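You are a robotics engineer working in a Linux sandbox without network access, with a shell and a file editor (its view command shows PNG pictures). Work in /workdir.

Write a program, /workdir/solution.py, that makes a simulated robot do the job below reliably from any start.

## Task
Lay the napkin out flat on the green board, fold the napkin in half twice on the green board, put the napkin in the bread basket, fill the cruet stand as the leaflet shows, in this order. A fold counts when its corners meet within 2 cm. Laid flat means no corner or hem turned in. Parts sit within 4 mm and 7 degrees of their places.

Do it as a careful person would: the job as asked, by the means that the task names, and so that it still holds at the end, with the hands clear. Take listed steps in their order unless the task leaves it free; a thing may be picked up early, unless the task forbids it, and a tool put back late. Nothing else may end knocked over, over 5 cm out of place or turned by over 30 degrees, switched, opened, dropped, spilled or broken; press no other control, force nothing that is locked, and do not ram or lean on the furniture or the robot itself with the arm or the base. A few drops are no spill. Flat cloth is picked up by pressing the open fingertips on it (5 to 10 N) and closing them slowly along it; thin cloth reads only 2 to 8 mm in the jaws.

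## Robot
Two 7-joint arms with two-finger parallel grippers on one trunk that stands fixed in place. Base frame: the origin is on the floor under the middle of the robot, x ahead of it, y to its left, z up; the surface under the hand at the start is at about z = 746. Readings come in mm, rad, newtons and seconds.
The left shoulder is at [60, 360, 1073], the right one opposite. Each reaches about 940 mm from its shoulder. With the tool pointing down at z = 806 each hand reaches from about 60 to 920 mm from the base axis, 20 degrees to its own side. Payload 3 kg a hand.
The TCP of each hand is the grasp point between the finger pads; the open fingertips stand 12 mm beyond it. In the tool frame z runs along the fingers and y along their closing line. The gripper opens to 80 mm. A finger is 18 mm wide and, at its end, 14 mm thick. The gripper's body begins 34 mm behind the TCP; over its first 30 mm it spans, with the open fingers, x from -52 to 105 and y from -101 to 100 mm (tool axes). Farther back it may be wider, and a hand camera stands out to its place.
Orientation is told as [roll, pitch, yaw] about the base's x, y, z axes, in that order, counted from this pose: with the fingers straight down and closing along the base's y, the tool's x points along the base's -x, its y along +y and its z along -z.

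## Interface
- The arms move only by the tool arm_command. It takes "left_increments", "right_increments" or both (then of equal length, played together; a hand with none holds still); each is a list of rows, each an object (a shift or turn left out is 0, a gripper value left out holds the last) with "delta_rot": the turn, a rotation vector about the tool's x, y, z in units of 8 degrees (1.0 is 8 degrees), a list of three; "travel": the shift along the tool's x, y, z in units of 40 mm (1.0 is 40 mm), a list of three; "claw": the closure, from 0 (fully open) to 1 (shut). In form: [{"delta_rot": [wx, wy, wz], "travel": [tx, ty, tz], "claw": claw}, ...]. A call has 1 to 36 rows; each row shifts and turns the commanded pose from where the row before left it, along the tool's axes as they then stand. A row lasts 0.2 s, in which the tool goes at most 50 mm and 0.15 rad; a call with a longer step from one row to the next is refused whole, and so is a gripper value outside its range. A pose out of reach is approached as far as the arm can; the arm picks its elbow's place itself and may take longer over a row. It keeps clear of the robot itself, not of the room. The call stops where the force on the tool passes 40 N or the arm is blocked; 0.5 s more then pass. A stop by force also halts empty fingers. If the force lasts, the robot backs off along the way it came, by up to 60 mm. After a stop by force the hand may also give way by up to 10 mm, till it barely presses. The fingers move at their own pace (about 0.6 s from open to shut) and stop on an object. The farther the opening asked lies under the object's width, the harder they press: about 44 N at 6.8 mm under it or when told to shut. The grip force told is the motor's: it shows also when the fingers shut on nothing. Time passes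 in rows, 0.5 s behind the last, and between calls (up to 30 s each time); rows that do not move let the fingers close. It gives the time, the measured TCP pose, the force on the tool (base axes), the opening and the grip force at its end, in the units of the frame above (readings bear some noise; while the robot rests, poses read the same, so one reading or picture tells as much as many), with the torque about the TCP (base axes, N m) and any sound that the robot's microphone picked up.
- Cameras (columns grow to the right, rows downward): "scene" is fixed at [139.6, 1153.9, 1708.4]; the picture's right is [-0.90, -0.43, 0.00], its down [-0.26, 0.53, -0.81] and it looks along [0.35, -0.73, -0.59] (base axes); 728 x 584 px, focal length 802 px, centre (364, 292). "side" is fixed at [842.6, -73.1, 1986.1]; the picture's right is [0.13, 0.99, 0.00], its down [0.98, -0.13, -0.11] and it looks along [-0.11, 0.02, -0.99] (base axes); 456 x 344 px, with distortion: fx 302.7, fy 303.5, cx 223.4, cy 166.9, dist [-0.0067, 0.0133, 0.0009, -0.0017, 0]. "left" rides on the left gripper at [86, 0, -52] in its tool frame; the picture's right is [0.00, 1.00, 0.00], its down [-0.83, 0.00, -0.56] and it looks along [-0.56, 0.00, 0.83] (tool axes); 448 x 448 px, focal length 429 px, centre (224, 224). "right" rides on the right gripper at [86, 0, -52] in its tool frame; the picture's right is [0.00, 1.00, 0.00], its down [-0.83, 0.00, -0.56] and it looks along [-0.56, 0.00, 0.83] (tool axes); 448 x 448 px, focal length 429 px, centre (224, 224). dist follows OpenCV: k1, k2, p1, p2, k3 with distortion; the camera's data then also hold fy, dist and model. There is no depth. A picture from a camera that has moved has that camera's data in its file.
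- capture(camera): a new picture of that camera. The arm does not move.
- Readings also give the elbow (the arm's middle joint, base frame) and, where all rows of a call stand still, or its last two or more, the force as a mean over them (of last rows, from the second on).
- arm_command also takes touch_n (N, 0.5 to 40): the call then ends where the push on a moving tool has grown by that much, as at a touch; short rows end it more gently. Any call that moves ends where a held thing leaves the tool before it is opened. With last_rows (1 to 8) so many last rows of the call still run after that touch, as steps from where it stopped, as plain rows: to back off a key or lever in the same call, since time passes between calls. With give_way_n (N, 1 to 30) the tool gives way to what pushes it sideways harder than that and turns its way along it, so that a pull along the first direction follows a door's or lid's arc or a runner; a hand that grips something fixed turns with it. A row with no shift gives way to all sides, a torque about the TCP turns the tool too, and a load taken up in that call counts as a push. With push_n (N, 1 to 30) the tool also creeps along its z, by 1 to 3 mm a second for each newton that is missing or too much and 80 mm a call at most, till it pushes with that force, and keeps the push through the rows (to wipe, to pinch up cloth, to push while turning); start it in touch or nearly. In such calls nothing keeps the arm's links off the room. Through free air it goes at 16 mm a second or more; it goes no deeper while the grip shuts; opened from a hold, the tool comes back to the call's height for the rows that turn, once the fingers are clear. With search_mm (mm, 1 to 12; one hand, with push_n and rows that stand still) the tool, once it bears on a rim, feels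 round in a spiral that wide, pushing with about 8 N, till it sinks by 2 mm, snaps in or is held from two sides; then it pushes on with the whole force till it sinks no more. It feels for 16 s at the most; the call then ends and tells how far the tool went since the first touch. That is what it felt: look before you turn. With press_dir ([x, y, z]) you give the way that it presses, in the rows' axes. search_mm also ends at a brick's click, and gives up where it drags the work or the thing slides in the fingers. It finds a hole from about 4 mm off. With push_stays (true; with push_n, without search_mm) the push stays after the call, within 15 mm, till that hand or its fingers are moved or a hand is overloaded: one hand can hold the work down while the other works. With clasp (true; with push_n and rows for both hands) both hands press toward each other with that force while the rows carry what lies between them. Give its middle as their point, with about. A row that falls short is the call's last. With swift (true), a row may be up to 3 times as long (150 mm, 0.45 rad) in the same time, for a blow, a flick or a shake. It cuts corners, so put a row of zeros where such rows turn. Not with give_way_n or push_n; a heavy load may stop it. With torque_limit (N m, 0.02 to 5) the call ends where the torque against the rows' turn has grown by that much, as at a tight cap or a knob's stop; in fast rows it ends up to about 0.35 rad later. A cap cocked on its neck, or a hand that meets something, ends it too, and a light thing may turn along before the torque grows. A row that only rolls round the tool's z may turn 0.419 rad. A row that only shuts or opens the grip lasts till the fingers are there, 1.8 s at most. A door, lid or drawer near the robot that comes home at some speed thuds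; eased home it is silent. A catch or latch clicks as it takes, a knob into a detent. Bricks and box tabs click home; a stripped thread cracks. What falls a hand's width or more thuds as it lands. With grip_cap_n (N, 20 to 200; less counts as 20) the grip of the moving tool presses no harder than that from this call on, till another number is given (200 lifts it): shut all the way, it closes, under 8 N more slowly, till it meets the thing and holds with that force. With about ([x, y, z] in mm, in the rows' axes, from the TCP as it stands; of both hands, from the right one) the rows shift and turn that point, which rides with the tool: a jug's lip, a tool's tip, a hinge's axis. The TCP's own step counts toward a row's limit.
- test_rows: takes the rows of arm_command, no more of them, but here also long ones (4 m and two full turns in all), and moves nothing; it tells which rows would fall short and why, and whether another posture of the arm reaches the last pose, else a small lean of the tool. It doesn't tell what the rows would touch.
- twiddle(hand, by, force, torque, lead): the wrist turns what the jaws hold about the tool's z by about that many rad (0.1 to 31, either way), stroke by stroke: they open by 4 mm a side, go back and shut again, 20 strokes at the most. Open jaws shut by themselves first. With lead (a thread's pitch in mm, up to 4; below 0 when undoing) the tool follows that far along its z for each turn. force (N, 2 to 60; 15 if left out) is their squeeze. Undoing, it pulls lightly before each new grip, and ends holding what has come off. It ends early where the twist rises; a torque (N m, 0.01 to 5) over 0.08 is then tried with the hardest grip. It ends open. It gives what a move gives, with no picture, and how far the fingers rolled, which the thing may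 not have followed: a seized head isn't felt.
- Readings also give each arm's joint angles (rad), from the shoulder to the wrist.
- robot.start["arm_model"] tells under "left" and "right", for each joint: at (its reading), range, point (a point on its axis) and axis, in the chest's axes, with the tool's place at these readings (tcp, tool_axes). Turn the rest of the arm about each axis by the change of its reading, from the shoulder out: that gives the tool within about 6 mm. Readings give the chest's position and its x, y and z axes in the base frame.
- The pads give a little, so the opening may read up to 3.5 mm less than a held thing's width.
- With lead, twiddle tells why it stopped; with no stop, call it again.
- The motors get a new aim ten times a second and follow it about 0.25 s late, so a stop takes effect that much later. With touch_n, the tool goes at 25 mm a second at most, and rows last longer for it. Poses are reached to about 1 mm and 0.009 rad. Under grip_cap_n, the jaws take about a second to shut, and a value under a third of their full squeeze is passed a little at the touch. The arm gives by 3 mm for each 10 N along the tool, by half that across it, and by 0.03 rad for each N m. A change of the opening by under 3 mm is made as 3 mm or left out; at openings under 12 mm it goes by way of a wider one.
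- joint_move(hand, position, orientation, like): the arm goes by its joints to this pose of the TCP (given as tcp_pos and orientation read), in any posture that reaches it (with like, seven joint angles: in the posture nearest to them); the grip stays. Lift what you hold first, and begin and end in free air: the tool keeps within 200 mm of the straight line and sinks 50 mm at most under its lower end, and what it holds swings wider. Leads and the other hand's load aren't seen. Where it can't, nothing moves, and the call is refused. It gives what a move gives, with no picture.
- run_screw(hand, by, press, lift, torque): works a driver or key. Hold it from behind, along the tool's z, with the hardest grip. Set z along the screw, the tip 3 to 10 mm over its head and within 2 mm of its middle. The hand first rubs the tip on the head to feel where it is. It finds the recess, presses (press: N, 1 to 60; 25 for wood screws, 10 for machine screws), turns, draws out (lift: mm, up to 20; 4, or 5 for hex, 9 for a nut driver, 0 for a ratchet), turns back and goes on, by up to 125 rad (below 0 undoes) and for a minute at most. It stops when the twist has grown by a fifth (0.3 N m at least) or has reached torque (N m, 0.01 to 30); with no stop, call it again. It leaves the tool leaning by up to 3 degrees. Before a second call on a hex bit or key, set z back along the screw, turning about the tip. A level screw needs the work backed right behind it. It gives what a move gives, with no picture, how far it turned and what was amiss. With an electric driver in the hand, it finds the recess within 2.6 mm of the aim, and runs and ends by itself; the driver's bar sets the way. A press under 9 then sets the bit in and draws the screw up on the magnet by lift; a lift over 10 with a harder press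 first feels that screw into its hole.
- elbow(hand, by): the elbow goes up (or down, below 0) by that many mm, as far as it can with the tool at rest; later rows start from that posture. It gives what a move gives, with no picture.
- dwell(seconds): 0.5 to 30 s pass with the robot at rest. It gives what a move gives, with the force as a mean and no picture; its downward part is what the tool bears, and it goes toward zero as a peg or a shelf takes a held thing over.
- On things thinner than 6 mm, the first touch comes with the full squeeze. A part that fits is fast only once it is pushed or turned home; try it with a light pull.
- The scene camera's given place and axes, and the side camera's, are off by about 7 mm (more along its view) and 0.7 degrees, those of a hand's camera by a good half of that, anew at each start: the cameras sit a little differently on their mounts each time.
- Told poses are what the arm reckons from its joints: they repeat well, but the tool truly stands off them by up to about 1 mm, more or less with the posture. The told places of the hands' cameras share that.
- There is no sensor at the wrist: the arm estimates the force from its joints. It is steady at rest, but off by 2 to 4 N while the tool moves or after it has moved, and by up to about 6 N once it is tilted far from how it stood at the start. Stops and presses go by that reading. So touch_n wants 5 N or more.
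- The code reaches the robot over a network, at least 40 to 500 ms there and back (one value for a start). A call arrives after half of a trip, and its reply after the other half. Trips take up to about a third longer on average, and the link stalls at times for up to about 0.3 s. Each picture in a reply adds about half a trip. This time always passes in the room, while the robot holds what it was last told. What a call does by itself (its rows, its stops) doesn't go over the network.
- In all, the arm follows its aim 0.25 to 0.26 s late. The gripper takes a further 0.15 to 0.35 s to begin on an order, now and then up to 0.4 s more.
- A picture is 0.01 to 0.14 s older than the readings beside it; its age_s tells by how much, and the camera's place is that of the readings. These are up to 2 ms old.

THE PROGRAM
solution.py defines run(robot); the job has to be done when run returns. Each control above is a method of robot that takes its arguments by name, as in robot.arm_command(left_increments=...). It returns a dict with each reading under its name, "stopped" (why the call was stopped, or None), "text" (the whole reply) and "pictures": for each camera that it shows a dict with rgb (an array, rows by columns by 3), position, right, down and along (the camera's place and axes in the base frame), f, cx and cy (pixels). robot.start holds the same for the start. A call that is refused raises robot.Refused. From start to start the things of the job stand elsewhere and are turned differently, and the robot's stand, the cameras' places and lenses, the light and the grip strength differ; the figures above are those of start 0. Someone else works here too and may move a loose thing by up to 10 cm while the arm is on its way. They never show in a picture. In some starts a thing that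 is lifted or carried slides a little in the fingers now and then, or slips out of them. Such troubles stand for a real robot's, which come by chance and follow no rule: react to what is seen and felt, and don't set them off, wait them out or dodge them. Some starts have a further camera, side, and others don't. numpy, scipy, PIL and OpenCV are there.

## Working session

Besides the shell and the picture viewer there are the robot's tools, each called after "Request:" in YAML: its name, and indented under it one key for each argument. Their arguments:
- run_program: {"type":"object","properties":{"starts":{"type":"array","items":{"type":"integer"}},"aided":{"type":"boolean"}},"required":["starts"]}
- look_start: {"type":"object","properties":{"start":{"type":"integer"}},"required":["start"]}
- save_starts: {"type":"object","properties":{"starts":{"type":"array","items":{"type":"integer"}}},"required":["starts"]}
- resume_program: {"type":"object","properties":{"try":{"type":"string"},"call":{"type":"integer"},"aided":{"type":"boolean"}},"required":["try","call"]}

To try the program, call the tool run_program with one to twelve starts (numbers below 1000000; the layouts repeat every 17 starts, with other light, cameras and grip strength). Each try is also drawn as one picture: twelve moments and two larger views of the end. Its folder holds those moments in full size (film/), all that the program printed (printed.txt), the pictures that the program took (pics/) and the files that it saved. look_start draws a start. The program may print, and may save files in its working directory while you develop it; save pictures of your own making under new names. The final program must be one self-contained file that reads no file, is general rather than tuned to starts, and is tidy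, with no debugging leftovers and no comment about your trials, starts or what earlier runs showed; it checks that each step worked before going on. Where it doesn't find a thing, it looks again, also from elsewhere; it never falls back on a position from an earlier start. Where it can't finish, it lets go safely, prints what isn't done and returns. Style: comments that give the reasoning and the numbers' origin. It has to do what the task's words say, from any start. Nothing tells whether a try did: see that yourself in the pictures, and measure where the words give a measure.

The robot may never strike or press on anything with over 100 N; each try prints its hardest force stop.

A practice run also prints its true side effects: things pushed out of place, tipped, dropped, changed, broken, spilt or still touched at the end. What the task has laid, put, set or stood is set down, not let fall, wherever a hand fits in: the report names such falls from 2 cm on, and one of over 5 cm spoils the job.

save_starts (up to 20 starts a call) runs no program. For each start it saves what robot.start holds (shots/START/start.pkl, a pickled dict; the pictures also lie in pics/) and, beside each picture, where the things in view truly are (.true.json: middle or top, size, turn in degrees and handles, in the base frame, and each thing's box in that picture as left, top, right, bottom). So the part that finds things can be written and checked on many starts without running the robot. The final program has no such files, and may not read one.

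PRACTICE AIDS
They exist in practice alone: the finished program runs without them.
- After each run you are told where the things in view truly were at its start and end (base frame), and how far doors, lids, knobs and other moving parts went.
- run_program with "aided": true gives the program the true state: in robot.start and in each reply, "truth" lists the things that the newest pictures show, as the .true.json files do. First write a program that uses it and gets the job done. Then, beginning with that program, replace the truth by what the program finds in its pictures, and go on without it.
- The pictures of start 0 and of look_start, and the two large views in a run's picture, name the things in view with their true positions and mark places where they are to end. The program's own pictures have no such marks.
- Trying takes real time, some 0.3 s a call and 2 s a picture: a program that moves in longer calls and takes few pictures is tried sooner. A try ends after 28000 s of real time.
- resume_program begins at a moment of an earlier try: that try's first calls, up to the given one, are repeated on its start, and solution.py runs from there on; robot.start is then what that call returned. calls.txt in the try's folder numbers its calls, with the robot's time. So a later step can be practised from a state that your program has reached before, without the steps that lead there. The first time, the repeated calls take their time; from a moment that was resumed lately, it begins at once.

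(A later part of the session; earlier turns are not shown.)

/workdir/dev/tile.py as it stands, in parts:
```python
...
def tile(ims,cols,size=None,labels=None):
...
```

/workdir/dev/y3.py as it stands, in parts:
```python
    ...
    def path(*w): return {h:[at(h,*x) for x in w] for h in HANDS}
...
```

```bash
cd /workdir; cat src/h_spread.py src/f_napkin.py src/f_shape.py
```

```text
# ----------------------------------------------------------------------------- laying the napkin flat

HEM_HANG, CORNER_HANG = 290.0, 398.0        # how far the napkin hangs down at least, when held at a hem and at a corner
LEVEL = 82.0                                # the lean of a hand that takes the hanging cloth from the side
# The way of the hands as they lay the cloth, as distance from its end and height. The lower hem touches the board
# while they already move along it, and is dragged for 4 cm, so that it is drawn out and not tucked under.
LAYING = ((385, 390), (365, 335), (350, 310), (295, 273), (95, 73), (32, 12), (0, 0))
ROUNDS = 30
CURLED, TURNED_IN = 11.0, 15.0      # how far a corner's outline stays back: up to 10 mm when flat, 17 mm and more when tucked


class Spreader(Cloth):
    """Hung from any point, the napkin's lowest tip is a corner. Hung from a corner and from a point of a far hem,
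    it can be laid down with one whole hem free. Hung from that hem and laid down again, it lies flat."""

    def __init__(self, worker):
        super().__init__(worker)
        self.backgrounds = {}

    def at_posts(self, holder):
        """One hand above the station, and the other one's camera looking up at it from the side."""
        taker = other_hand(holder)
        return {holder: pose(STATION, HANG_Z, -150 * OUTWARD[holder]),
                taker: camera_pose(on_level(STATION, 1020), 345, -90 * OUTWARD[taker], 104)}

    def sight(self, taker, yaw):
        view = self.worker.picture(taker)
        debug("   true", yaw, ROBOT[0].n, (truth(ROBOT[0].last, "napkin") or {}).get("own_corners"))
        return view, hanging_outline(view, self.backgrounds[taker]), yaw

    def scan(self, holder):
        """Turn the hanging cloth before the other hand's camera. Returns its shape, or None."""
        worker, taker, posts, sights = self.worker, other_hand(holder), self.at_posts(holder), []
        if worker.go({taker: posts[taker]}, 80) or not self.carry([{holder: posts[holder]}], 30):
            debug("scan no way")
            return None
        view, outline, _ = self.sight(taker, 0)
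        # A short hang is let down till its tip is before the camera.
        lowest = at_station(view)[outline, 2].min(initial=1130)
        for yaw in np.linspace(-150, -10, 6) * OUTWARD[holder]:
            if not self.carry([{holder: pose(STATION, HANG_Z - max(0, lowest - 985), yaw)}], 25):
                return None
            worker.wait(0.5)
            sights.append(self.sight(taker, yaw))
        drape = Drape(sights)
        return drape if len(drape.points) > 1000 else None

    def catch(self, holder, drape, lowest, above):
        """Turn the cloth's lowest tip, or else a high and narrow fold, toward the other hand, and close that on it."""
        worker, taker, plans = self.worker, other_hand(holder), []
        for way in range(0, 360, 10):
            point, thick = drape.bite(way, lowest, above)
            for swing in (0, 20, -20):
                approach = swing - 90 * OUTWARD[taker]
                yaw = wrap(approach - way + 80 * OUTWARD[holder]) - 80 * OUTWARD[holder]
                if abs(yaw + 80 * OUTWARD[holder]) < 125:
                    plans.append((thick + abs(swing) / 4 - 1.8 * point[2] * (not lowest), yaw, approach, point, thick))
        _, yaw, approach, point, thick = min(plans, key=lambda plan: plan[0])
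        if not self.carry([{holder: pose(STATION, worker.aim[holder][2], yaw)}], 25):
            return False
        worker.wait(1.0)
        lag = drape.lag(*self.sight(taker, yaw))
        target = drape.turned(point, yaw + lag)
        p = pose(target, target[2], approach, heading(approach) * LEVEL)
        debug("catch", lowest, "hang", worker.aim[holder][2] - drape.tip()[2], "yaw", yaw, approach, lag, target, thick)
        if worker.move({taker: backed(p, 70)}, opening=80) or worker.move({taker: p}, 15):
            return False
        worker.grip([taker], [60, 40, 20, 0, 0, 0], grip_cap_n=20)
        debug("  width", worker.width(taker))
        if 0.5 < worker.width(taker) < 25:
            worker.held.add(taker)
            return True
        worker.move({taker: backed(p, 120)}, 20, 80)
        return False

    def swing(self, holder, angles, abreast):
        """Stations that raise the taker and bring the holder round it to its own side, by angles from straight above.

        For the hands to end abreast, the taker makes room and comes upright on the way."""
        worker, taker, side = self.worker, other_hand(holder), OUTWARD[holder]
        high, low = worker.aim[holder], worker.aim[taker]
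        length, stations = norm(high[:3] - low[:3]) - 22, []
        for angle in angles:
            up, out = heading(angle) * length
            part = angle / angles[-1]
            xy = low[:2] + (STATION - (0, side * length / 2 * abreast) - low[:2]) * part
            yaw = low[3] + (90 * side - low[3]) * part
            p = pose(xy, min(HANG_Z - max(up, 0), low[2] + (HANG_Z - low[2]) * angle / 80), yaw, heading(yaw) * LEVEL * (min(1, 2.5 * (1 - part)) if abreast else 1))
            stations.append({taker: p, holder: pose(xy + (0, side * out), p[2] + up, high[3] - (90 * side + high[3]) * part * abreast)})
        return stations

    def open_in_air(self, napkin, by_hem):
        """Hang the cloth up by a hem and its lowest tip, or else hand it over till it hangs from a corner, and take a
        fold of a far hem. Then lay it down with both hands."""
        worker, holder = self.worker, "right"
        by_hem = self.pinch(napkin, by_hem)
        lifted = raised(worker.aim[holder], 330)
        lifted[0] = max(lifted[0], 440)     # higher up the hand must keep this far from its shoulder
        if not worker.held or not self.play([{holder: reaching(holder, lifted)}, {holder: pose(STATION, HANG_Z, 150)}], 40):
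            return
        self.place = STATION
        for turns_left in range(4, -1, -1):
            drape = self.scan(holder)
            hang = worker.aim[holder][2] - drape.tip()[2] if drape else 0
            if hang < 130:
                return
            # Folded cloth ends in several tips; taken by less, the lowest one may come alone.
            if not self.catch(holder, drape, hang < CORNER_HANG, 22 if turns_left > 2 else 12):
                continue
            by_hem &= HEM_HANG < hang < CORNER_HANG
            if by_hem or hang >= CORNER_HANG or not turns_left:
                span = norm(worker.aim["left"][:3] - worker.aim["right"][:3]) - 12
                # A line from a hem to a far corner is 30 degrees off square to that hem; held so, the cloth hangs flat.
                if self.play(self.swing(holder, (20, 45, 68, 90, 120)[:4 + by_hem], True)):
                    self.lay(span * math.cos(math.radians(30 * by_hem)), -1, span / 2 * by_hem)
                return
            self.play(self.swing(holder, (20, 45, 70, 95, 125), False))
            if len(worker.held) < 2:
                return
            worker.grip([holder], [20, 40, 60, 80])
            worker.held.remove(holder)
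            holder = other_hand(holder)

    def lay(self, span, cloth_side, lower=0.0):
        """Draw the hanging cloth down over the board, so that it lies beyond the hands (1) or before them (-1).

        A right hand that is `lower` comes down sooner and stays there."""
        worker, way, short = self.worker, heading(self.board.yaw) * cloth_side, {"left": 0.0, "right": lower}
        # The left hand keeps off the bottles. At the end the fingers lean toward the cloth, so that it leaves them flat.
        ends = {h: self.board.world((-168 if cloth_side > 0 else 122, min(-20, 92 - span / 2) + OUTWARD[h] * span / 2)) for h in HANDS}
        stations = [{h: reaching(h, pose(ends[h] + way * max(far, short[h]), BOARD_Z + 28 + max(high - short[h], 0), worker.aim[h][3],
                                         way * 20 * (high - short[h] < 70 or high < 100))) for h in HANDS} for far, high in LAYING]
        self.place = (ends["left"] + ends["right"]) / 2 + way * 150
        debug("lay", span, cloth_side, stations[-1])
        if self.play(stations[:1]):
            worker.wait(0.7)
            if self.play(stations[1:], 22):
                self.release()

    def slide_hem(self, napkin, hem, turn, goal):
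        """Bring a hem's middle to a goal and turn it, with the hands on the cloth behind it."""
        facing = self.board.yaw - turn
        return self.slide(self.pairs(napkin, hem + heading(facing) * 95, facing), hem, goal, turn)

    def free_hem(self, napkin):
        """The edge that is most likely a whole hem, as its length and two points near its ends; or None.

        Of a cloth that is all but open any side will do, since a hem that is turned in shortens both of its neighbours."""
        def worth(turn):
            left, right = napkin.edge(self.board.yaw + turn)
            points = np.array([napkin.nearest(point) for point in np.linspace(left, right, 9)[2:-2]])
            return norm(left - right) + 70 * napkin.like_hem(points, np.tile(unit(left - right), (5, 1))).mean() - abs(turn) / 4
        most = 100 if napkin.area > 0.85 * SIDE ** 2 else 56
        left, right = napkin.edge(self.board.yaw + max(range(-most, most + 1, 2), key=worth))
        inset = unit(right - left) * 32
        spots = napkin.nearest(left + inset), napkin.nearest(right - inset)
        return (norm(right - left), *spots) if norm(spots[0] - spots[1]) > 175 else None

    def lay_again(self, napkin, left, right, cloth_side):
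        """Take an edge at two points, let the cloth hang from it and lay it down anew. False if it had to be moved first."""
        span, turn = norm(left - right), wrap(self.board.yaw + 90 - bearing(left - right))
        v = min(90 - span / 2, max(-self.board.centre[1], -90))
        if abs(turn) > 45 or not self.slide_hem(napkin, (left + right) / 2, turn, self.on_edge(-OVERHANG - 1, v)):
            self.centre(napkin, self.board.world((-25, -30)), turn)
            return False
        if holds := self.scoop({h: v + OUTWARD[h] * span / 2 for h in HANDS}, heading(self.board.yaw), 17):
            lift = self.at_edge(holds, (10, 50, 20, 0), (70, 180, 15, 0))
            if self.carry([{h: lift[h][i] for h in HANDS} for i in range(2)], 20):
                self.lay(span - 3, cloth_side)
        return True

    def learn_backgrounds(self):
        for holder in HANDS:
            taker = other_hand(holder)
            if taker not in self.backgrounds:
                posts = self.at_posts(holder)
                if self.worker.go({taker: posts[taker]}, 80) or self.worker.go({holder: posts[holder]}):
                    raise GiveUp("the hands do not get to where the napkin is to hang")
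                self.backgrounds[taker] = self.worker.picture(taker)

    def lay_flat(self, folded):
        """Open the napkin, turn curled corners out and see that all of it lies on the board.

        A pinch would take both layers of a `folded` one at its hem."""
        board, smoothed, side = self.board, 0, 0
        hung, patience = 2 * folded, 0
        self.learn_backgrounds()
        for _ in range(ROUNDS):
            napkin = self.see()
            spread, middle, goal = napkin.area / SIDE ** 2, napkin.box.centre, board.world((-10, -20))
            debug("t", self.worker.now["time"], "area", spread, (napkin.sides(), napkin.dents()) if spread > 0.8 else "")
            if napkin.lies_open():
                dents = napkin.dents()[0]
                if (not board.covers(napkin.quad, 2).all() or board.local(middle)[1] > 5) and norm(goal - middle) > 12:
                    self.centre(napkin, goal, board.yaw - napkin.box.yaw)
                    continue
                if dents.max() > (CURLED, TURNED_IN, math.inf)[smoothed]:
                    for corner in napkin.quad[dents > CURLED]:
                        self.smooth(napkin.nearest(corner), unit(corner - middle))
                    smoothed += 1
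                    continue
                if dents.max() < TURNED_IN and board.covers(napkin.quad, 8).all():
                    return napkin
            # Cloth that shows little more than half of its area lies double; it is given one turn, straight from the air.
            smoothed, least = 0, 0.47 if side == 0 and hung > 2 * folded else 0.58
            hem = self.free_hem(napkin) if spread > least and patience < (7 if spread > 0.87 else 4) else None
            debug("hem", hem, side, patience)
            if hem is None:
                self.open_in_air(napkin, hung % 3 < 2)
                hung, patience, side = hung + 1, 0, 0
            elif self.overhang(napkin.outline).max() > 3:
                self.centre(napkin, middle + heading(board.yaw) * 60, 0)
                patience += 0.5
            else:
                # An edge that is not a whole hem, or has been tried, goes to the far side, which brings the other one near.
                wish = 1 if hem[0] > SIDE - 25 and side != 1 else -1
                laid = self.lay_again(napkin, *hem[1:], wish)
                side, patience = (wish, patience + 1) if laid else (side, patience + 0.75)
        self.let_go()
        raise GiveUp("the napkin does not lie flat")


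# ----------------------------------------------------------------------------- seeing the napkin

SIDE = 334.0            # the napkin is a square of 22 checks and a narrow stripe along each hem
CHECK = 14.7


class Napkin:
    """The cloth as one picture from above shows it."""

    def __init__(self, view, board):
        self.plan = plan = Plan(view, view.locate(view.centre, BOARD_Z), 360, BOARD_Z + 1)
        self.pink = cv2.GaussianBlur(pinkness(plan.rgb), (0, 0), 0.8)
        on_board = board.covers(plan.xy, -4)
        # Left of the board stand red bottles. White checks are closed over where they look like the table.
        allowed = plan.seen & (board.local(plan.xy)[..., 1] < board.half[1] + 5)
        coloured = opened((self.pink > 0.14) & allowed, 1)
        plain = on_board & (self.pink > -0.25) & allowed
        cloth = opened(np.where(on_board, closed(plain, 2), closed(coloured | plain, 11)), 3)
        labels, count = ndimage.label(cloth)
        reds = np.bincount(labels[cloth & (self.pink > 0.5)], minlength=count + 1)
        self.mask = ndimage.binary_fill_holes(labels == np.argmax(reds)) & (reds.max() > 300)
        self.area = float(self.mask.sum())
        self.cut = plan.xy[self.mask & grown(~plan.seen, 3)]    # where the view ends before the cloth does
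        if self.area:
            contour = max(cv2.findContours(self.mask.astype(np.uint8), cv2.RETR_EXTERNAL, cv2.CHAIN_APPROX_NONE)[0], key=len)
            self.outline = contour[:, 0] + plan.origin
            self.box = enclosing_block(self.outline, BOARD_Z)

    def quad(self):
        """Where lines fitted to the outline's four sides meet: far left, near left, near right and far right."""
        local, lines = self.box.local(self.outline) / self.box.half, []
        for axis, sign in ((1, 1), (0, -1), (1, -1), (0, 1)):
            side = self.outline[(sign * local[:, axis] > 0.6) & (np.abs(local[:, 1 - axis]) < 0.75)]
            if len(side) < 40:
                return self.box.corners()
            dx, dy, x, y = cv2.fitLine(side.astype(np.float32), cv2.DIST_HUBER, 0, 0.01, 0.01).ravel()
            lines.append((-dy, dx, y * dx - x * dy))
        lines = np.array(lines, float)
        return np.array([np.linalg.lstsq(lines[[i - 1, i], :2], lines[[i - 1, i], 2], rcond=None)[0] for i in range(4)])

    def nearest(self, point):
        return self.outline[np.argmin(np.linalg.norm(self.outline - point, axis=1))]

    def depth(self):
        return ndimage.distance_transform_edt(self.mask)

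    def inside(self, point, margin):
        """The nearest place that has cloth all round it for that far, or for as far as there is any."""
        places = self.plan.xy[self.depth >= min(margin, self.depth.max())]
        return places[np.argmin(np.linalg.norm(places - point, axis=1))]

    def edge(self, facing):
        """The left and the right end of what lies within 15 mm of a ruler that is pushed against the cloth along a bearing."""
        ahead, aside = (self.outline @ rotation(facing)).T
        touching = aside[ahead < ahead.min() + 15]
        return np.array([[ahead.min(), touching.max()], [ahead.min(), touching.min()]]) @ rotation(facing).T

    def like_hem(self, points, ways):
        """From 0 to 1: how much of the pattern inside these outline points is that of flat checks which run along `ways`."""
        along, inward = np.meshgrid(np.arange(-28, 29, 2.0), np.arange(4, 33, 2.0))
        values = self.plan.at(self.pink, points[:, None] + along.reshape(-1, 1) * ways[:, None] + inward.reshape(-1, 1) * (ways @ rotation(90))[:, None])
        values -= values.mean(1, keepdims=True)
        waves = [2 * np.abs(np.mean(values * np.exp(1j * math.pi / CHECK * axis.ravel()), 1)) ** 2 for axis in (along, inward)]
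        return 2 * np.sqrt(waves[0] * waves[1]) / (values.var(1) + 1e-6)

    def hem_spots(self):
        """Places just inside a flat hem, each with the bearing into the cloth. Those farthest from a corner come first."""
        ring = self.outline[::4].astype(float)
        ways = np.roll(ring, -6, 0) - np.roll(ring, 6, 0)
        ways /= np.linalg.norm(ways, axis=1, keepdims=True) + 1e-9
        hem = ndimage.uniform_filter1d(self.like_hem(ring, ways), 5, mode="wrap") > 0.5
        square = np.sum((np.roll(ways, -7, 0) @ rotation(-90)) * np.roll(ways, 7, 0), 1) > 0.93
        spots = []
        for first in np.nonzero(hem & ~np.roll(hem, 1))[0]:
            run = (np.arange(np.argmin(np.roll(hem, -first))) + first) % len(ring)
            # A flat hem ends 25 mm beyond such a run: squarely at a corner, or else in a ridge, where it may still be taken.
            before, after = square.take(first - np.arange(9), mode="wrap").any(), square.take(run[-1] + np.arange(9), mode="wrap").any()
            run, onward = (run, 1) if before else (run[::-1], -1)
            far = np.linalg.norm(ring[run] - ring[run[0]], axis=1)
            wish = far[-1] / 2 if before == after else np.clip(far[-1] + 4, 64, SIDE / 2 - 20)
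            i = np.argmin(np.abs(far - wish))
            inward = ways[run[max(i - 2, 0)]] @ rotation(90)
            if far[-1] > (25 if before == after else 10):
                spots.append((far[i], ring[run[i]] + rotation(bearing(inward)) @ (21, onward * (wish - far[i])), bearing(inward)))
        return [spot[1:] for spot in sorted(spots, key=lambda spot: -spot[0])]

    def gap_to_outline(self, points):
        return np.linalg.norm(np.asarray(points)[..., None, :] - self.outline, axis=-1).min(-1)

    def sides(self):
        """The lengths of the quad's left, near, right and far side."""
        return np.linalg.norm(self.quad - np.roll(self.quad, -1, 0), axis=1)

    def dents(self):
        """How far the outline stays from each of the quad's corners, and from its sides at the worst place."""
        along = np.linspace(self.quad, np.roll(self.quad, 1, 0), 12)[2:-2]
        return self.gap_to_outline(self.quad), self.gap_to_outline(along).max()

    def unevenness(self):
        """The worst local stretch of the checks inside the quad. A flap that lies on top breaks their even run."""
        along = np.stack(np.meshgrid(*[np.arange(7, side - 7, 2.0) for side in (self.sides()[::2].mean(), self.sides()[1::2].mean())]))
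        s, t = (along / (along.max((1, 2), keepdims=True) + 8))[..., None]
        a, b, c, d = self.quad
        values = self.plan.at(self.pink, (a + (b - a) * s) * (1 - t) + (d + (c - d) * s) * t)
        values -= ndimage.gaussian_filter(values, 8)
        waves = ndimage.gaussian_filter(values * np.exp(-1j * math.pi / CHECK * along), (0, 5, 5), mode="constant")[:, 4:-4, 4:-4]
        slips = [np.angle(shifted / waves[:, 1:, 1:]) for shifted in (waves[:, :-1, 1:], waves[:, 1:, :-1])]
        return float(np.hypot(*slips).max()) / 2 * CHECK / math.pi

    def lies_open(self):
        """No hem is turned in, which would shorten two sides by at least a check."""
        return self.area > 0.94 * SIDE ** 2 and self.sides().min() > SIDE - 11 and self.dents()[1] < 12


STATION = np.array([550.0, 0.0])    # where the cloth is hung up, midway between the shoulders
HANG_Z = 1325.0                     # as high as an upright hand gets there; the cloth's diagonal hangs clear from it
HORIZON = 900.0                     # lower down the bottles show behind the hanging cloth


def at_station(view):
    """Where each pixel's ray passes the station."""
    rays, home = view.rays(np.stack(np.indices(view.seen.shape)[::-1], -1)), STATION - view.position[:2]
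    return view.position + rays * (norm(home) / (rays[..., :2] @ unit(home)))[..., None]


def hanging_outline(view, empty):
    """What is pinker than in the same view without the cloth, or much darker. Checks that are neither are closed over."""
    now, then = (cv2.GaussianBlur(v.rgb.astype(np.float32), (0, 0), 1) for v in (view, empty))
    places = at_station(view)
    near = (np.linalg.norm(places[..., :2] - STATION, axis=-1) < 150) & (places[..., 2] > HORIZON) & view.seen
    # The camera sets its exposure anew; the least of some neighbours forgives a pixel's shift.
    darker = np.log((cv2.erode(then.mean(-1), disc(1)) + 12) / (now.mean(-1) + 12))
    darker -= np.median(darker[~near & (then.max(-1) < 240)])
    pinker = pinkness(now) - cv2.dilate(pinkness(then), disc(1))
    changed = near & ((darker > 0.3) | opened(pinker > 0.12, 1))
    red = changed & (pinker > 0.3)
    changed &= grown(red, 40)
    labels, count = ndimage.label(closed(changed, 14))
    reds = np.bincount(labels[red], minlength=count + 1)
    return ndimage.binary_fill_holes(labels == np.argmax(reds)) & (reds.max() > 100)


class Drape:
    """The shape of the hanging cloth, carved out of the outlines that it shows while the holding hand turns it.

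    `points` are the middles of 4 mm cubes, round the holder's axis and as they would stand with its yaw at 0."""

    def __init__(self, sights):
        ticks = np.arange(-140.0, 141, 4)
        points = np.stack(np.meshgrid(ticks, ticks, np.arange(HORIZON, HORIZON + 270, 4)), -1).reshape(-1, 3)
        # The cloth sways a little from one picture to the next, so each outline is given 3 mm more.
        misses = sum(sample(grown(outline, 4), view.project(self.turned(points, yaw))) < 0.5 for view, outline, yaw in sights)
        self.points = points[misses == 0]
        # A tip may be lost in the one view that sees it edge-on.
        self.with_tips = points[misses <= 1]

    @staticmethod
    def turned(points, yaw):
        return np.concatenate([STATION + points[..., :2] @ rotation(yaw).T, points[..., 2:]], -1)

    def lag(self, view, outline, yaw):
        """By how many degrees the cloth stands turned against the hand in this view."""
        seen = grown(outline, 4)[::8, ::8]

        def misfit(more):
            pixels = np.clip((view.project(self.turned(self.points, yaw + more)) / 8).round().astype(int), 0, len(seen) - 1)
            expected = np.zeros_like(seen)
            expected[pixels[:, 1], pixels[:, 0]] = True
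            return (expected ^ seen).sum() + abs(more) / 2
        return min(range(-36, 37, 3), key=misfit)

    def tip(self):
        points = self.with_tips
        lowest = points[points[:, 2] <= np.sort(points[:, 2])[3]]
        return np.median(lowest, 0)

    def bite(self, way, lowest, above):
        """Where level fingers that come along a bearing take the lowest tip, or else the fold that stands out toward them.

        Returns that point, so far above the cloth's end, and how thick the cloth is there across the fingers."""
        points = self.with_tips if lowest else self.points
        along, across = (points[:, :2] @ rotation(way)).T
        end = self.tip() if lowest else points[np.argmin(np.c_[along, points[:, 2]] @ heading(25))]
        depth, level = end[:2] @ heading(way) + (-3 if lowest else 26), end[2] + above
        taken = across[(np.abs(points[:, 2] - level) < 7) & (along < depth + 10) & (np.linalg.norm(points[:, :2] - end[:2], axis=1) < 70)]
        if not len(taken):
            return end, math.inf
        aside = end[:2] @ heading(way + 90) if lowest else (taken.min() + taken.max()) / 2
        return np.r_[rotation(way) @ (depth, aside), level], 2 * np.abs(taken - aside).max()
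```

```bash
cd /workdir; cat src/a_motion.py src/c_body.py src/d_room.py src/z_main.py dev/dbg.py
```

```text
import contextlib
import copy
import functools
import itertools
import math

import cv2
import numpy as np
from scipy import ndimage, optimize, signal
from scipy.spatial.transform import Rotation

HANDS = ("left", "right")
OUTWARD = {"left": 1, "right": -1}


class GiveUp(Exception):
    """A step cannot be finished."""


def other_hand(hand):
    return HANDS[hand == "left"]


def unit(v):
    v = np.asarray(v, float)
    return v / max(np.linalg.norm(v), 1e-9)


def heading(degrees):
    return np.array([math.cos(math.radians(degrees)), math.sin(math.radians(degrees))])


def bearing(v):
    return math.degrees(math.atan2(v[1], v[0]))


def wrap(degrees, period=360.0):
    return (degrees + period / 2) % period - period / 2


def norm(v):
    return float(np.linalg.norm(v))


# ----------------------------------------------------------------------------- poses
# A pose is (x, y, z, yaw, lean_x, lean_y) in mm and degrees. The tool is turned by yaw
# about the vertical and then tipped so that its fingers point along the lean vector.
# Yaw is never wrapped, so a straight blend of two poses stays inside the wrist's range.

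TOOL_DOWN = np.diag([-1.0, 1.0, -1.0])


def pose(xy, z, yaw=0.0, lean=(0.0, 0.0)):
    return np.array([xy[0], xy[1], z, yaw, lean[0], lean[1]], float)


def raised(p, dz):
    return p + [0, 0, dz, 0, 0, 0]


def blend(path, at):
    """Poses between the waypoints of a path; whole numbers are the waypoints themselves."""
    return np.column_stack([np.interp(at, np.arange(len(path)), column) for column in np.transpose(path)])


def axes(p):
    """The tool's axes as columns, for one pose or for an array of poses."""
    p = np.asarray(p, float)
    zero = np.zeros_like(p[..., 0])
    tip = Rotation.from_rotvec(np.stack([p[..., 5], -p[..., 4], zero], -1), degrees=True)
    turn = Rotation.from_rotvec(np.stack([zero, zero, p[..., 3]], -1), degrees=True)
    return (tip * turn).as_matrix() @ TOOL_DOWN


def pose_from(position, tool_axes, near_yaw):
    z = tool_axes[:, 2]
    lean = unit(z[:2]) * math.degrees(math.atan2(norm(z[:2]), -z[2]))
    turn = axes(pose((0, 0), 0, 0, lean)).T @ tool_axes
    yaw = -math.degrees(math.atan2(turn[1, 0], turn[0, 0]))
    return pose(position, position[2], near_yaw + wrap(yaw - near_yaw), lean)


class Arms:
    """Turns waypoints into rows and keeps track of where the hands were sent."""

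    def __init__(self, robot):
        self.robot = robot
        self.now = robot.start
        self.aim = {}
        for hand in HANDS:
            shoulder, *_, wrist = self.now[hand + "_joint angles"]
            self.aim[hand] = pose((0, 0), 0, math.degrees(wrist - shoulder) * (1 if hand == "left" else -1))
            self.aim[hand] = self.at(hand)

    def tool_axes(self, hand):
        return Rotation.from_euler("xyz", self.now[hand + "_orientation"]).as_matrix() @ TOOL_DOWN

    def at(self, hand):
        return pose_from(self.now[hand + "_tcp_pos"], self.tool_axes(hand), self.aim[hand][3])

    def width(self, hand):
        return self.now[hand + "_grip_width"]

    def force(self, hand):
        return np.array(self.now[hand + "_ft_force"], float)

    def send(self, rows, **options):
        self.now = self.robot.arm_command(**{h + "_increments": r for h, r in rows.items()}, **options)
        return self.now["stopped"]

    def resync(self, hand):
        """After a stop the commanded pose is unknown: the arm gives 0.3 mm per N along the tool."""
        self.aim[hand] = raised(self.at(hand), -0.3 * max(self.force(hand)[2], 0.0))

    def move(self, paths, step=45.0, opening=None, **options):
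        """Play one waypoint or a list of them for each hand, in step. Returns why it stopped, or None.

        The opening is one value, or a list with one for the start and one for each waypoint."""
        paths = {h: np.vstack([self.aim[h], p]) for h, p in paths.items()}
        legs = np.array([np.diff(p, axis=0) for p in paths.values()])
        turn = np.abs(legs[..., 3]) + np.linalg.norm(legs[..., 4:], axis=-1)
        # A row may turn 8.6 degrees; slow moves turn more slowly too.
        cost = np.maximum(np.linalg.norm(legs[..., :3], axis=-1) / step, turn / min(8.0, 2 + step / 5)).max(0)
        if np.all(np.abs(legs[..., [0, 1, 2, 4, 5]]) < 1e-6) and step >= 45:
            cost = turn.max(0) / 22
        stations = np.r_[0, np.cumsum(np.maximum(cost, 1e-6))]
        times = np.linspace(0, stations[-1], math.ceil(stations[-1] - 1e-9) + 1)
        # The jaws follow their orders about 0.3 s later than the arm does, so they get them a row and a half sooner.
        claws = [{}] * len(times) if opening is None else [
            {"claw": 1 - w / 80} for w in np.interp(times + 1.5, stations, np.broadcast_to(opening, len(stations)))]
        tracks, rows = {}, {}
        for hand, path in paths.items():
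            track = blend(path, np.interp(times, stations, np.arange(len(path))))
            frames = axes(track)
            back = frames[:-1].transpose(0, 2, 1)
            shifts = np.einsum("nij,nj->ni", back, np.diff(track[:, :3], axis=0)) / 40
            turns = Rotation.from_matrix(back @ frames[1:]).as_rotvec(degrees=True) / 8
            tracks[hand] = track
            rows[hand] = [{"travel": s.tolist(), "delta_rot": t.tolist(), **c} for s, t, c in zip(shifts, turns, claws[1:])]
        for first in range(0, len(times) - 1, 36):
            stopped = self.send({h: r[first:first + 36] for h, r in rows.items()}, **options)
            for hand, track in tracks.items():
                self.aim[hand] = track[min(first + 36, len(times) - 1)]
                miss = self.at(hand) - self.aim[hand]
                if norm(miss[:3]) > 12 or norm(miss[3:]) > 4:
                    stopped = stopped or f"the {hand} hand fell short by {norm(miss[:3]):.0f} mm"
            for hand in tracks:
                miss = self.at(hand) - self.aim[hand]
                if stopped or "push_n" in options:
                    self.resync(hand)
                elif norm(self.force(hand)) < 4.5 and (norm(miss[:3]) > 1.6 or norm(miss[3:]) > 0.8):
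                    self.aim[hand] = self.at(hand)
            if stopped:
                return stopped
        return None

    def grip(self, hands, openings, **options):
        """Drive the jaws through a list of openings (mm) with the tools at rest."""
        stopped = self.send({h: [{"claw": 1 - w / 80} for w in openings] for h in hands}, **options)
        if stopped or "push_n" in options:
            for hand in hands:
                self.resync(hand)
        return stopped

    def wait(self, seconds):
        self.now = self.robot.dwell(seconds=seconds)


# ----------------------------------------------------------------------------- reach and clearance

SHOULDER = {"left": np.array([60.0, 360.0, 1073.0]), "right": np.array([60.0, -360.0, 1073.0])}
ARM_SPAN = 719.0        # shoulder to wrist centre with the arm straight, from the arm model
ARM_FOLDED = 230.0      # the same with the elbow 5 degrees from its end
WRIST_BACK = 207.0      # the wrist centre lies this far behind the TCP ...
WRIST_ASIDE = 88.0      # ... and this far off the tool's axis, toward the shoulder
# Joint 7 turns from -209 to 119 degrees (mirrored on the right); 15 degrees are kept in hand.
YAW_RANGE = {"left": (-194.0, 104.0), "right": (-104.0, 194.0)}


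def wrist_centres(hand, poses):
    z = axes(poses)[..., 2]
    on_axis = poses[..., :3] - WRIST_BACK * z
    home = SHOULDER[hand] - on_axis
    home -= z * (home * z).sum(-1, keepdims=True)
    return on_axis + WRIST_ASIDE * home / np.linalg.norm(home, axis=-1, keepdims=True)


def reach_left(hand, poses):
    """How many mm of reach are to spare at each pose; none at all where the wrist cannot turn that far."""
    poses = np.asarray(poses, float)
    arm = wrist_centres(hand, poses) - SHOULDER[hand]
    turn = poses[..., 3] - np.degrees(np.arctan2(arm[..., 1], arm[..., 0]))
    low, high = YAW_RANGE[hand]
    far = np.linalg.norm(arm, axis=-1)
    spare = np.minimum(ARM_SPAN - far, far - ARM_FOLDED)
    return np.where((turn < low) | (turn > high), -1000.0, spare)


def box_points(x, y, z, pitch):
    """Points on the faces of a box given by its three ranges."""
    ticks = [np.linspace(a, b, max(2, math.ceil(abs(b - a) / pitch) + 1)) for a, b in (x, y, z)]
    grid = np.stack(np.meshgrid(*ticks, indexing="ij"), -1)
    inner = np.zeros(grid.shape[:3], bool)
    inner[1:-1, 1:-1, 1:-1] = True
    return grid[~inner]


def finger_points(opening):
    """The pads are 18 x 14 mm; toward the body the fingers bend outward by 12 mm."""
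    half = opening / 2
    finger = np.vstack([box_points((-9, 9), (half, half + 14), (-6, 12), 6),
                        box_points((-10, 10), (half + 10, half + 20), (-15, -15), 6),
                        box_points((-11, 11), (half + 12, half + 26), (-34, -24), 8)])
    return np.vstack([finger, finger * [1, -1, 1]])


def body_points():
    """The gripper behind the fingers, as measured in pictures of one hand taken by the other."""
    around = np.array([heading(a) for a in range(0, 360, 20)])
    parts = [box_points((-20, 20), (-102, 102), (-62, -34), 10),
             box_points((-27, 27), (-102, 102), (-122, -76), 16),
             box_points((-52, -25), (-16, 16), (-90, -54), 10),
             box_points((76, 110), (-16, 16), (-93, -58), 11)]
    parts += [box_points((x, x), (-8, 8), (-122 + 0.45 * x, -106 + 0.45 * x), 16) for x in range(30, 80, 10)]
    parts += [np.column_stack([around * radius, np.full(len(around), z)])
              for radius, z in ((46, -120), (90, -125), (90, -155), (46, -190), (60, -230), (60, -300))]
    return np.vstack(parts)


BODY = body_points()


def hand_points(poses, points):
    poses = np.asarray(poses, float)
    return poses[..., None, :3] + points @ np.swapaxes(axes(poses), -1, -2)


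def arm_points(hand, p):
    """A coarse outline of hand, wrist and forearm, as centres and radii of balls."""
    tool = np.array([[0, y, z] for y in (-75, -25, 25, 75) for z in (-55, -95)] +
                    [[0, 0, -5], [93, 0, -75], [-35, 0, -72], [0, 0, -150], [0, 0, -210], [0, 0, -260]], float)
    radii = [33] * 8 + [30, 25, 25, 85, 55, 55] + [85, 70, 70]
    wrist = wrist_centres(hand, p)
    elbow = (wrist + SHOULDER[hand]) / 2 + [0, 0, 180]
    forearm = [wrist + (elbow - wrist) * k for k in (0, 0.3, 0.6)]
    return np.vstack([hand_points(p, tool), forearm]), np.array(radii, float)


def gap_between_arms(left, right):
    (a, ra), (b, rb) = arm_points("left", left), arm_points("right", right)
    return float((np.linalg.norm(a[:, None] - b[None], axis=-1) - ra[:, None] - rb[None]).min())


# ----------------------------------------------------------------------------- obstacles and paths

BOARD_Z = 746.0             # the top of the board, as the task gives it
TABLE_Z = BOARD_Z - 6       # the board is 6 mm thick
REST = {"left": pose((360, 500), 1090), "right": pose((360, -500), 1090)}
ELBOW_UP = [0.0, 0.0, 0.0, 2.1, 0.0, 1.06, 0.0]     # joint angles of an arm that lies in one upright plane


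def rotation(degrees):
    return np.column_stack([heading(degrees), heading(degrees + 90)])


def outside(*excess):
    """Signed distance from a solid, given by how far each of its bounds is passed."""
    return np.sqrt(sum(np.maximum(e, 0) ** 2 for e in excess)) + np.minimum(np.maximum.reduce(excess), 0)


class Block:
    """An upright box that stands on the table."""

    def __init__(self, centre, yaw, half, top):
        self.centre, self.yaw, self.half, self.top = np.array(centre, float), yaw, np.array(half, float), top

    def local(self, points):
        return (np.asarray(points, float)[..., :2] - self.centre) @ rotation(self.yaw)

    def world(self, local):
        return self.centre + np.asarray(local, float) @ rotation(self.yaw).T

    def covers(self, xy, margin=0.0):
        return np.all(np.abs(self.local(xy)) < self.half + margin, -1)

    def corners(self):
        return self.world(self.half * [[1, 1], [-1, 1], [-1, -1], [1, -1]])

    def distance(self, points):
        beyond = np.abs(self.local(points)) - self.half
        return outside(beyond[..., 0], beyond[..., 1], points[..., 2] - self.top)


class Basket(Block):
    """An open box with walls 15 mm thick."""

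    def distance(self, points):
        beyond = (np.abs(self.local(points)) - self.half).max(-1)
        return outside(beyond, -15 - beyond, points[..., 2] - self.top)


class Post:
    """An upright cylinder that stands on the table."""

    def __init__(self, centre, radius, top):
        self.centre, self.radius, self.top = np.array(centre, float), radius, top

    def distance(self, points):
        return outside(np.linalg.norm(points[..., :2] - self.centre, axis=-1) - self.radius, points[..., 2] - self.top)


class Leaflet:
    """The leaflet, 265 mm high, leans back by 27 degrees from its foot. It stands behind the board's left half."""

    def __init__(self, board, gap=0.0, turn=0.0):
        self.foot = Block(board.world((board.half[0] + gap, 310)), board.yaw + turn, (0, 0), TABLE_Z)

    def distance(self, points):
        ahead, aside = np.moveaxis(self.foot.local(points), -1, 0)
        face = (points[..., 2] - TABLE_Z) * math.sin(0.45) - ahead * math.cos(0.45)
        return outside(face, -350 - aside, points[..., 2] - (TABLE_Z + 270))


class Planner(Arms):
    """Arms that find their way round what stands on the table, and round each other."""

    def __init__(self, robot):
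        super().__init__(robot)
        self.obstacles = []
        self.load = np.zeros((0, 3))    # outline of what is carried, in the tool's axes
        self.held = set()               # the hands that hold the cloth

    def clearance(self, poses, opening, obstacles=None):
        """The least gap between the hand and the room, for each pose. Fingertips may touch the table."""
        points = hand_points(poses, np.vstack([BODY, self.load, finger_points(opening)]))
        gap = points[..., :len(BODY) + len(self.load), 2].min(-1) - BOARD_Z
        for obstacle in self.obstacles if obstacles is None else obstacles:
            gap = np.minimum(gap, obstacle.distance(points).min(-1))
        return gap

    def passable(self, paths, opening, start=None):
        tracks = {}
        for hand in HANDS:
            path = np.vstack([(start or self.aim)[hand], *paths.get(hand, [])])
            tracks[hand] = blend(path, np.linspace(0, len(path) - 1, 43))
            if hand in paths:
                gap = self.clearance(tracks[hand], max(opening or 0, self.width(hand)))
                reach = reach_left(hand, tracks[hand])
                if gap.min() < min(15, gap[0] - 1, gap[-1] - 1) or reach.min() < min(5, reach[0] - 1, reach[-1] - 1):
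                    return False
        gap = [gap_between_arms(*pair) for pair in zip(tracks["left"][::3], tracks["right"][::3])]
        return min(gap) >= min(20, gap[0] - 1, max(gap[-1] - 1, 0))

    def route(self, goals, opening):
        """The lowest clear way to the goals: straight, in a bow round the shoulder, or up, across and down."""
        ways = [{hand: [goal] for hand, goal in goals.items()}]
        for near in (0.5, 0.8, 0.2):
            ways.append({h: [self.aim[h] + (goal - self.aim[h]) * near + [130, 0, 0, 0, 0, 0], goal] for h, goal in goals.items()})
        # The high ways are drawn in toward the rest if the reach is short.
        for pull, height in itertools.product((0.0, 0.12, 0.3), (850, 920, 990, 1060, 1130)):
            ways.append({})
            for hand, goal in goals.items():
                ends = [raised(p, max(0.0, height - p[2])) for p in (self.aim[hand], goal)]
                for end in ends:
                    end[:2] += pull * (REST[hand][:2] - end[:2])
                ways[-1][hand] = ends + [goal]
        return next((way for way in ways if self.passable(way, opening)), None)

    def lift_elbow(self, hand):
        """The elbow wanders aside as the tool turns, into the other arm's way. Joints 2 and 3 tell how far."""
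        joints = self.now[hand + "_joint angles"]
        if abs(math.sin(joints[1]) * math.sin(joints[2])) > 0.17:
            self.now = self.robot.elbow(hand=hand, by=300)

    def wound_up(self, hand):
        """Passing the upright, the upper arm may wind round by half a turn and come near the ends of its joints."""
        empty = hand not in self.held and not len(self.load)
        return empty and abs(self.now[hand + "_joint angles"][2]) > 1.3

    def unwind(self, hand):
        """A move by the joints strays from its line, so it is made only high above everything."""
        for goal in (self.aim[hand], REST[hand]):
            if self.wound_up(hand) and goal[2] > 1080 and (way := self.route({hand: goal}, None)):
                self.move(way)
                if self.at(hand)[2] > 1060:
                    with contextlib.suppress(self.robot.Refused):
                        angles = Rotation.from_matrix(axes(goal) @ TOOL_DOWN).as_euler("xyz")
                        self.now = self.robot.joint_move(hand=hand, position=goal[:3].tolist(), orientation=angles.tolist(), like=ELBOW_UP)
                        self.aim[hand] = goal.copy()
                    debug("unwind", hand, goal, self.now[hand + "_joint angles"], self.at(hand) - goal)

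    def go(self, goals, opening=None, step=45.0):
        """Travel through free air. An empty hand that is in the way goes to its rest first."""
        for _ in range(2):
            for hand in goals:
                self.unwind(hand)
            way = self.route(goals, opening)
            for hand in sorted(set(HANDS) - set(self.held), key=lambda h: (h in goals, h)):
                if way is None and (aside := self.route({hand: REST[hand]}, None)) and not self.move(aside, step):
                    way = self.route(goals, opening)
            stopped = "no clear way" if way is None else self.move(way, step, opening)
            if not any(map(self.wound_up, goals)):
                break
        for hand in goals:
            self.lift_elbow(hand)
        return stopped


# ----------------------------------------------------------------------------- the job

def withdraw(worker):
    """Open the hands, which hold nothing aloft by now, and take them away from the work."""
    for hand in HANDS:
        with contextlib.suppress(worker.robot.Refused):
            worker.grip([hand], [max(worker.width(hand), 40)] * 3)
            worker.held.discard(hand)
            if worker.go({hand: REST[hand]}):
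                worker.move({hand: reaching(hand, raised(worker.aim[hand], 100))}, 20)


def run(robot):
    worker = Worker(robot)
    open_steps = ["the napkin is not folded and in the bread basket", "the cruet stand is not filled"]
    try:
        worker.survey()
        worker.locate_basket()
        worker.feel_table_edge()
        Folder(worker).fold_and_serve()
        del open_steps[0]
        Cruets(worker).fill()
        del open_steps[0]
    except (GiveUp, robot.Refused) as reason:
        print(f"Not done: {'; '.join(open_steps)}. Reason: {reason}")
    withdraw(worker)

import pickle, time, os
def nap(r,tag=''):
    for t in r.get('truth',[]):
        if t['name']=='napkin':
            print('   NAP',tag,np.array(t['own_corners']).astype(int).tolist(),t['lies_open'],t['top_z']); return np.array(t['own_corners'])
def truth(r,name):
    return next((t for t in r.get('truth',[]) if t['name']==name),None)
class Logged:
    def __init__(s,robot,verbose=True):
        s.r=robot; s.start=robot.start; s.Refused=robot.Refused; s.v=verbose; s.n=0; ARMM.extend([robot.start['arm_model']] if 'arm_model' in robot.start else [])
    def __getattr__(s,name):
        f=getattr(s.r,name)
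        def call(**k):
            r=f(**k); s.n+=1; s.last=r
            if name=='arm_command' and s.v:
                hs=[h for h in HANDS if h+'_increments' in k]
                print('  #%d t=%.0f'%(s.n,r['time']),*['%s %s F%s w%.1f'%(h[0],r[h+'_tcp_pos'],r[h+'_ft_force'],r[h+'_grip_width']) for h in hs],{a:b for a,b in k.items() if 'incr' not in a} or '',(r['stopped'] or '')[:110])
            if name=='arm_command' and (r['stopped'] and 'as much as was asked' not in r['stopped'] or 'short' in r['text'] or 'reach' in r['text']):
                debug('  !!',s.n,(r['stopped'] or '').replace('(the readings are from after the stop)','').split(';')[0][11:],[l[:5]+l[l.find('(row'):][:60] for l in r['text'].split('\n') if 'out of reach' in l],'sw',[swivel(r,h) for h in HANDS])
            return r
        return call

def _fmt(x):
    if isinstance(x,dict): return '{'+' '.join('%s:%s'%(k,_fmt(v)) for k,v in x.items())+'}'
    if isinstance(x,(np.ndarray,list,tuple)): return '['+' '.join(_fmt(v) for v in x)+']'
    if isinstance(x,(float,np.floating)): return ('%.2f'%x if abs(x)<3 else '%.1f'%x if abs(x)<30 else '%.0f'%x)
    return str(x)
LOG=[]
def debug(*a):
    line=' '.join(_fmt(x) for x in a); LOG.append(line)
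    with open('debug.txt','a') as f: f.write(line+'\n')
OFFSET=np.zeros(2)
SNAP=[0]; ROBOT=[]
def snap(N,C=None):
    im=np.clip(N.plan.rgb*1.1,0,255).astype(np.uint8).copy(); o=N.plan.origin; I=lambda p:tuple(np.round(p-o).astype(int).tolist())
    if C is None: SNAP[0]+=1
    m=(360,360)
    if N.area:
        cv2.polylines(im,[(N.outline-o).round().astype(np.int32)],True,(0,255,255),1)
        m=np.clip(((N.outline.min(0)+N.outline.max(0))/2-o).astype(int),240,480)
    t=ROBOT and truth(ROBOT[0].last,'napkin')
    if t:
        for k in t['own_corners']: cv2.circle(im,I(N.plan.view.locate(N.plan.view.project(k),747)),5,(0,60,255),2)
        if C is None: debug('  snap',SNAP[0],'#%d'%ROBOT[0].n,t['lies_open'],np.array(t['own_corners']),t['top_z'])
    cv2.imwrite('n%02d.png'%SNAP[0],im[m[1]-240:m[1]+240,m[0]-240:m[0]+240,::-1])

def wrist_of(r,h):
    M=ARMM[0][h]; q=np.array(r[h+'_joint angles'])-M['at']; p=np.array(M['point'][5],float)
    for j in (3,2,1,0): o=np.array(M['point'][j]); p=o+Rotation.from_rotvec(np.array(M['axis'][j])*q[j]).apply(p-o)
    return p+[0,0,1073.]
ARMM=[]
def swivel(r,h):
    if not ARMM: return 0
    a=unit(wrist_of(r,h)-SHOULDER[h]); e=np.array(r[h+'_elbow'])-SHOULDER[h]; side=unit(np.cross([0,0,1.],a)); up=np.cross(a,side)
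    return round(math.degrees(math.atan2(e@side*OUTWARD[h],e@up)))
def truly():
    t=truth(ROBOT[0].capture(camera='scene'),'napkin'); return np.array(t['own_corners']) if t else None
def peek(): ROBOT[0].capture(camera='scene')
```

```bash
cd /workdir; python3 - <<'P'
import sys,glob,cv2; sys.path.insert(0,'dev'); from tile import tile
fs=['runs/100_start60/n11.png','runs/100_start60/n12.png','runs/100_start73/n09.png','runs/100_start73/n10.png','runs/100_start69/n08.png','runs/100_start69/n09.png','runs/100_start79/n07.png','runs/100_start79/n08.png']
ims=[cv2.imread(f) for f in fs]
ims=[im if i%2==0 else im[100:380,100:380] for i,im in enumerate(ims)]
cv2.imwrite('view/a.png',tile(ims,4,480,[f.split('start')[1][:-4] for f in fs]))
P
for s in 60 73 69 79 78 80 68 76 75; do echo == $s; grep -n -A4 "^scoop" runs/100_start$s/debug.txt | grep -A4 -B1 "moved" | tail -6 | cut -c1-220; done
```

```text
== 60
--
65:scoop None [2.60 2.20] [-4.0 -4.0] [[0.78 2.63 -1.98 0.56] [0.23 2.60 -2.07 0.32]]
66-moved {left:[-0.55 2.36] right:[-5.5 -3.9]} {left:18.9 right:18.0} {left:[617 88] right:[620 -79]}
67-  true [[614 88 747] [573 88 823] [575 89 827] [612 86 748]]
68-  snap 12 #214 0.26 [[609 89 747] [608 92 753] [620 94 748] [607 87 748]] 767
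69-folded? [1.68 -4.3] [-0.49 -2.12] [2.48 1.66 0.97 9.8] 3.0 5.9
== 73
--
56:scoop None [2.30 2.70] [-4.0 -4.0] [[0.10 2.46 -1.91 0.25] [0.81 2.62 -2.09 0.54]]
57-moved {left:[-4.6 -11.7] right:[-1.24 8.5]} {left:17.1 right:19.5} {left:[667 54] right:[670 -115]}
58-  true [[661 44 747] [624 51 817] [625 55 822] [661 45 752]]
59-unwind right [424 -34 1205 180 34 -0.18] [1.10 -0.46 -0.21 2.32 -0.67 0.98 -1.95] [-0.40 -0.80 0.70 0.21 -0.11 0.08]
60-  snap 10 #192 0.27 [[658 45 747] [650 51 751] [672 50 749] [658 47 748]] 765
== 69
--
51:scoop None [2.20 2.20] [-4.0 -4.0] [[0.32 2.51 -1.99 0.33] [0.35 2.52 -2.04 0.34]]
52-moved {left:[-5.2 -1.53] right:[-0.50 1.64]} {left:21.1 right:21.8} {left:[659 86] right:[666 -84]}
53-  true [[616 83 821] [618 86 841] [656 86 747] [656 81 747]]
54-  snap 9 #170 0.28 [[661 93 750] [690 89 747] [661 88 747] [661 84 747]] 766
55-folded? [14.9 5.9] [1.29 -1.56] [3.7 1.83 1.38 3.2] 2.72 1.03
== 79
--
42:scoop None [2.50 1.90] [-4.0 -4.0] [[0.30 2.52 -1.93 0.34] [0.52 2.54 -2.07 0.38]]
43-moved {left:[-1.22 2.13] right:[-3.1 -15.8]} {left:20.2 right:19.1} {left:[660 106] right:[672 -65]}
44-  true [[613 111 811] [620 102 842] [644 117 752] [653 100 747]]
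45-  snap 8 #144 0.27 [[652 113 762] [673 111 747] [642 118 749] [650 100 747]] 765
46-folded? [15.1 1.56] [1.01 -0.72] [9.1 3.7 4.7 0.72] 1.50 0.75
== 78
45:scoop None [2.80 2.00] [-4.8 -3.2] [[1.01 2.73 -2.01 0.75] [0.37 2.69 -1.99 0.41]]
46-moved {left:[-2.45 4.4] right:[-2.26 -5.0]} {left:21.1 right:20.9} {left:[563 90] right:[568 -79]}
47-  true [[559 93 747] [519 89 826] [518 94 818] [562 90 747]]
48-unwind left [360 498 1093 -0.11 -0.11 0.00] [-0.43 -0.71 0.00 2.66 0.00 1.19 -0.43] [0.90 -0.30 -0.50 0.11 -0.00 -0.00]
49-  snap 9 #153 0.26 [[552 96 747] [558 96 752] [538 104 754] [554 94 747]] 763
--
== 80
--
66:scoop None [2.30 3.1] [-4.0 -4.0] [[0.41 2.60 -2.03 0.38] [0.44 2.62 -2.00 0.41]]
67-moved {left:[-3.4 1.05] right:[0.74 -0.37]} {left:18.8 right:22.6} {left:[618 70] right:[612 -98]}
68-  true [[615 67 747] [575 72 824] [574 68 823] [600 57 750]]
69-  snap 11 #208 0.26 [[618 67 747] [626 67 747] [623 65 748] [602 55 748]] 761
70-folded? [1.48 -1.78] [1.72 0.41] [4.2 1.72 1.89 1.31] 1.11 0.14
== 68
--
63:scoop None [2.50 2.20] [-4.0 -4.0] [[0.03 2.40 -1.99 0.19] [-0.14 2.38 -2.03 0.12]]
64-moved {left:[-1.62 -10.2] right:[-2.71 -5.3]} {left:19.3 right:21.0} {left:[713 87] right:[717 -83]}
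65-  true [[672 81 826] [670 88 821] [716 71 749] [709 87 755]]
66-  snap 8 #209 0.26 [[714 82 750] [705 88 749] [713 75 748] [706 91 748]] 768
67-folded? [5.6 -1.34] [3.8 3.9] [7.4 2.82 3.8 1.99] 1.66 0.24
== 76
--
69:scoop None [3.0 2.20] [-4.0 -4.0] [[-0.10 2.25 -1.72 0.11] [-0.73 2.57 -0.65 -0.39]]
70-moved {left:[-2.68 -0.92] right:[-0.32 0.22]} {left:16.9 right:16.1} {left:[768 52] right:[773 -117]}
71-  true [[765 51 752] [724 51 812] [723 54 810] [764 52 747]]
72-  snap 9 #227 0.26 [[781 48 748] [782 47 748] [778 48 749] [780 49 747]] 759
73-GIVEUP Late()
== 75
44:scoop None [2.00 2.00] [0.00 0.00] [[-0.73 2.50 -0.75 -0.23] [-0.66 2.71 -0.32 -0.40]]
45-moved {left:[-4.1 -2.66] right:[0.69 1.12]} {left:14.6 right:14.4} {left:[770 114] right:[774 -218]}
46-  true [[736 117 820] [768 110 750] [772 -222 747] [723 -214 821]]
47-  snap 6 #150 0.51 [[767 116 750] [764 109 749] [776 -222 747] [770 -214 760]] 760
48-folded? [1.52 -2.14] [0.08 -0.54] [0.41 1.51 5.3 0.46] 2.73 0.13
--
```

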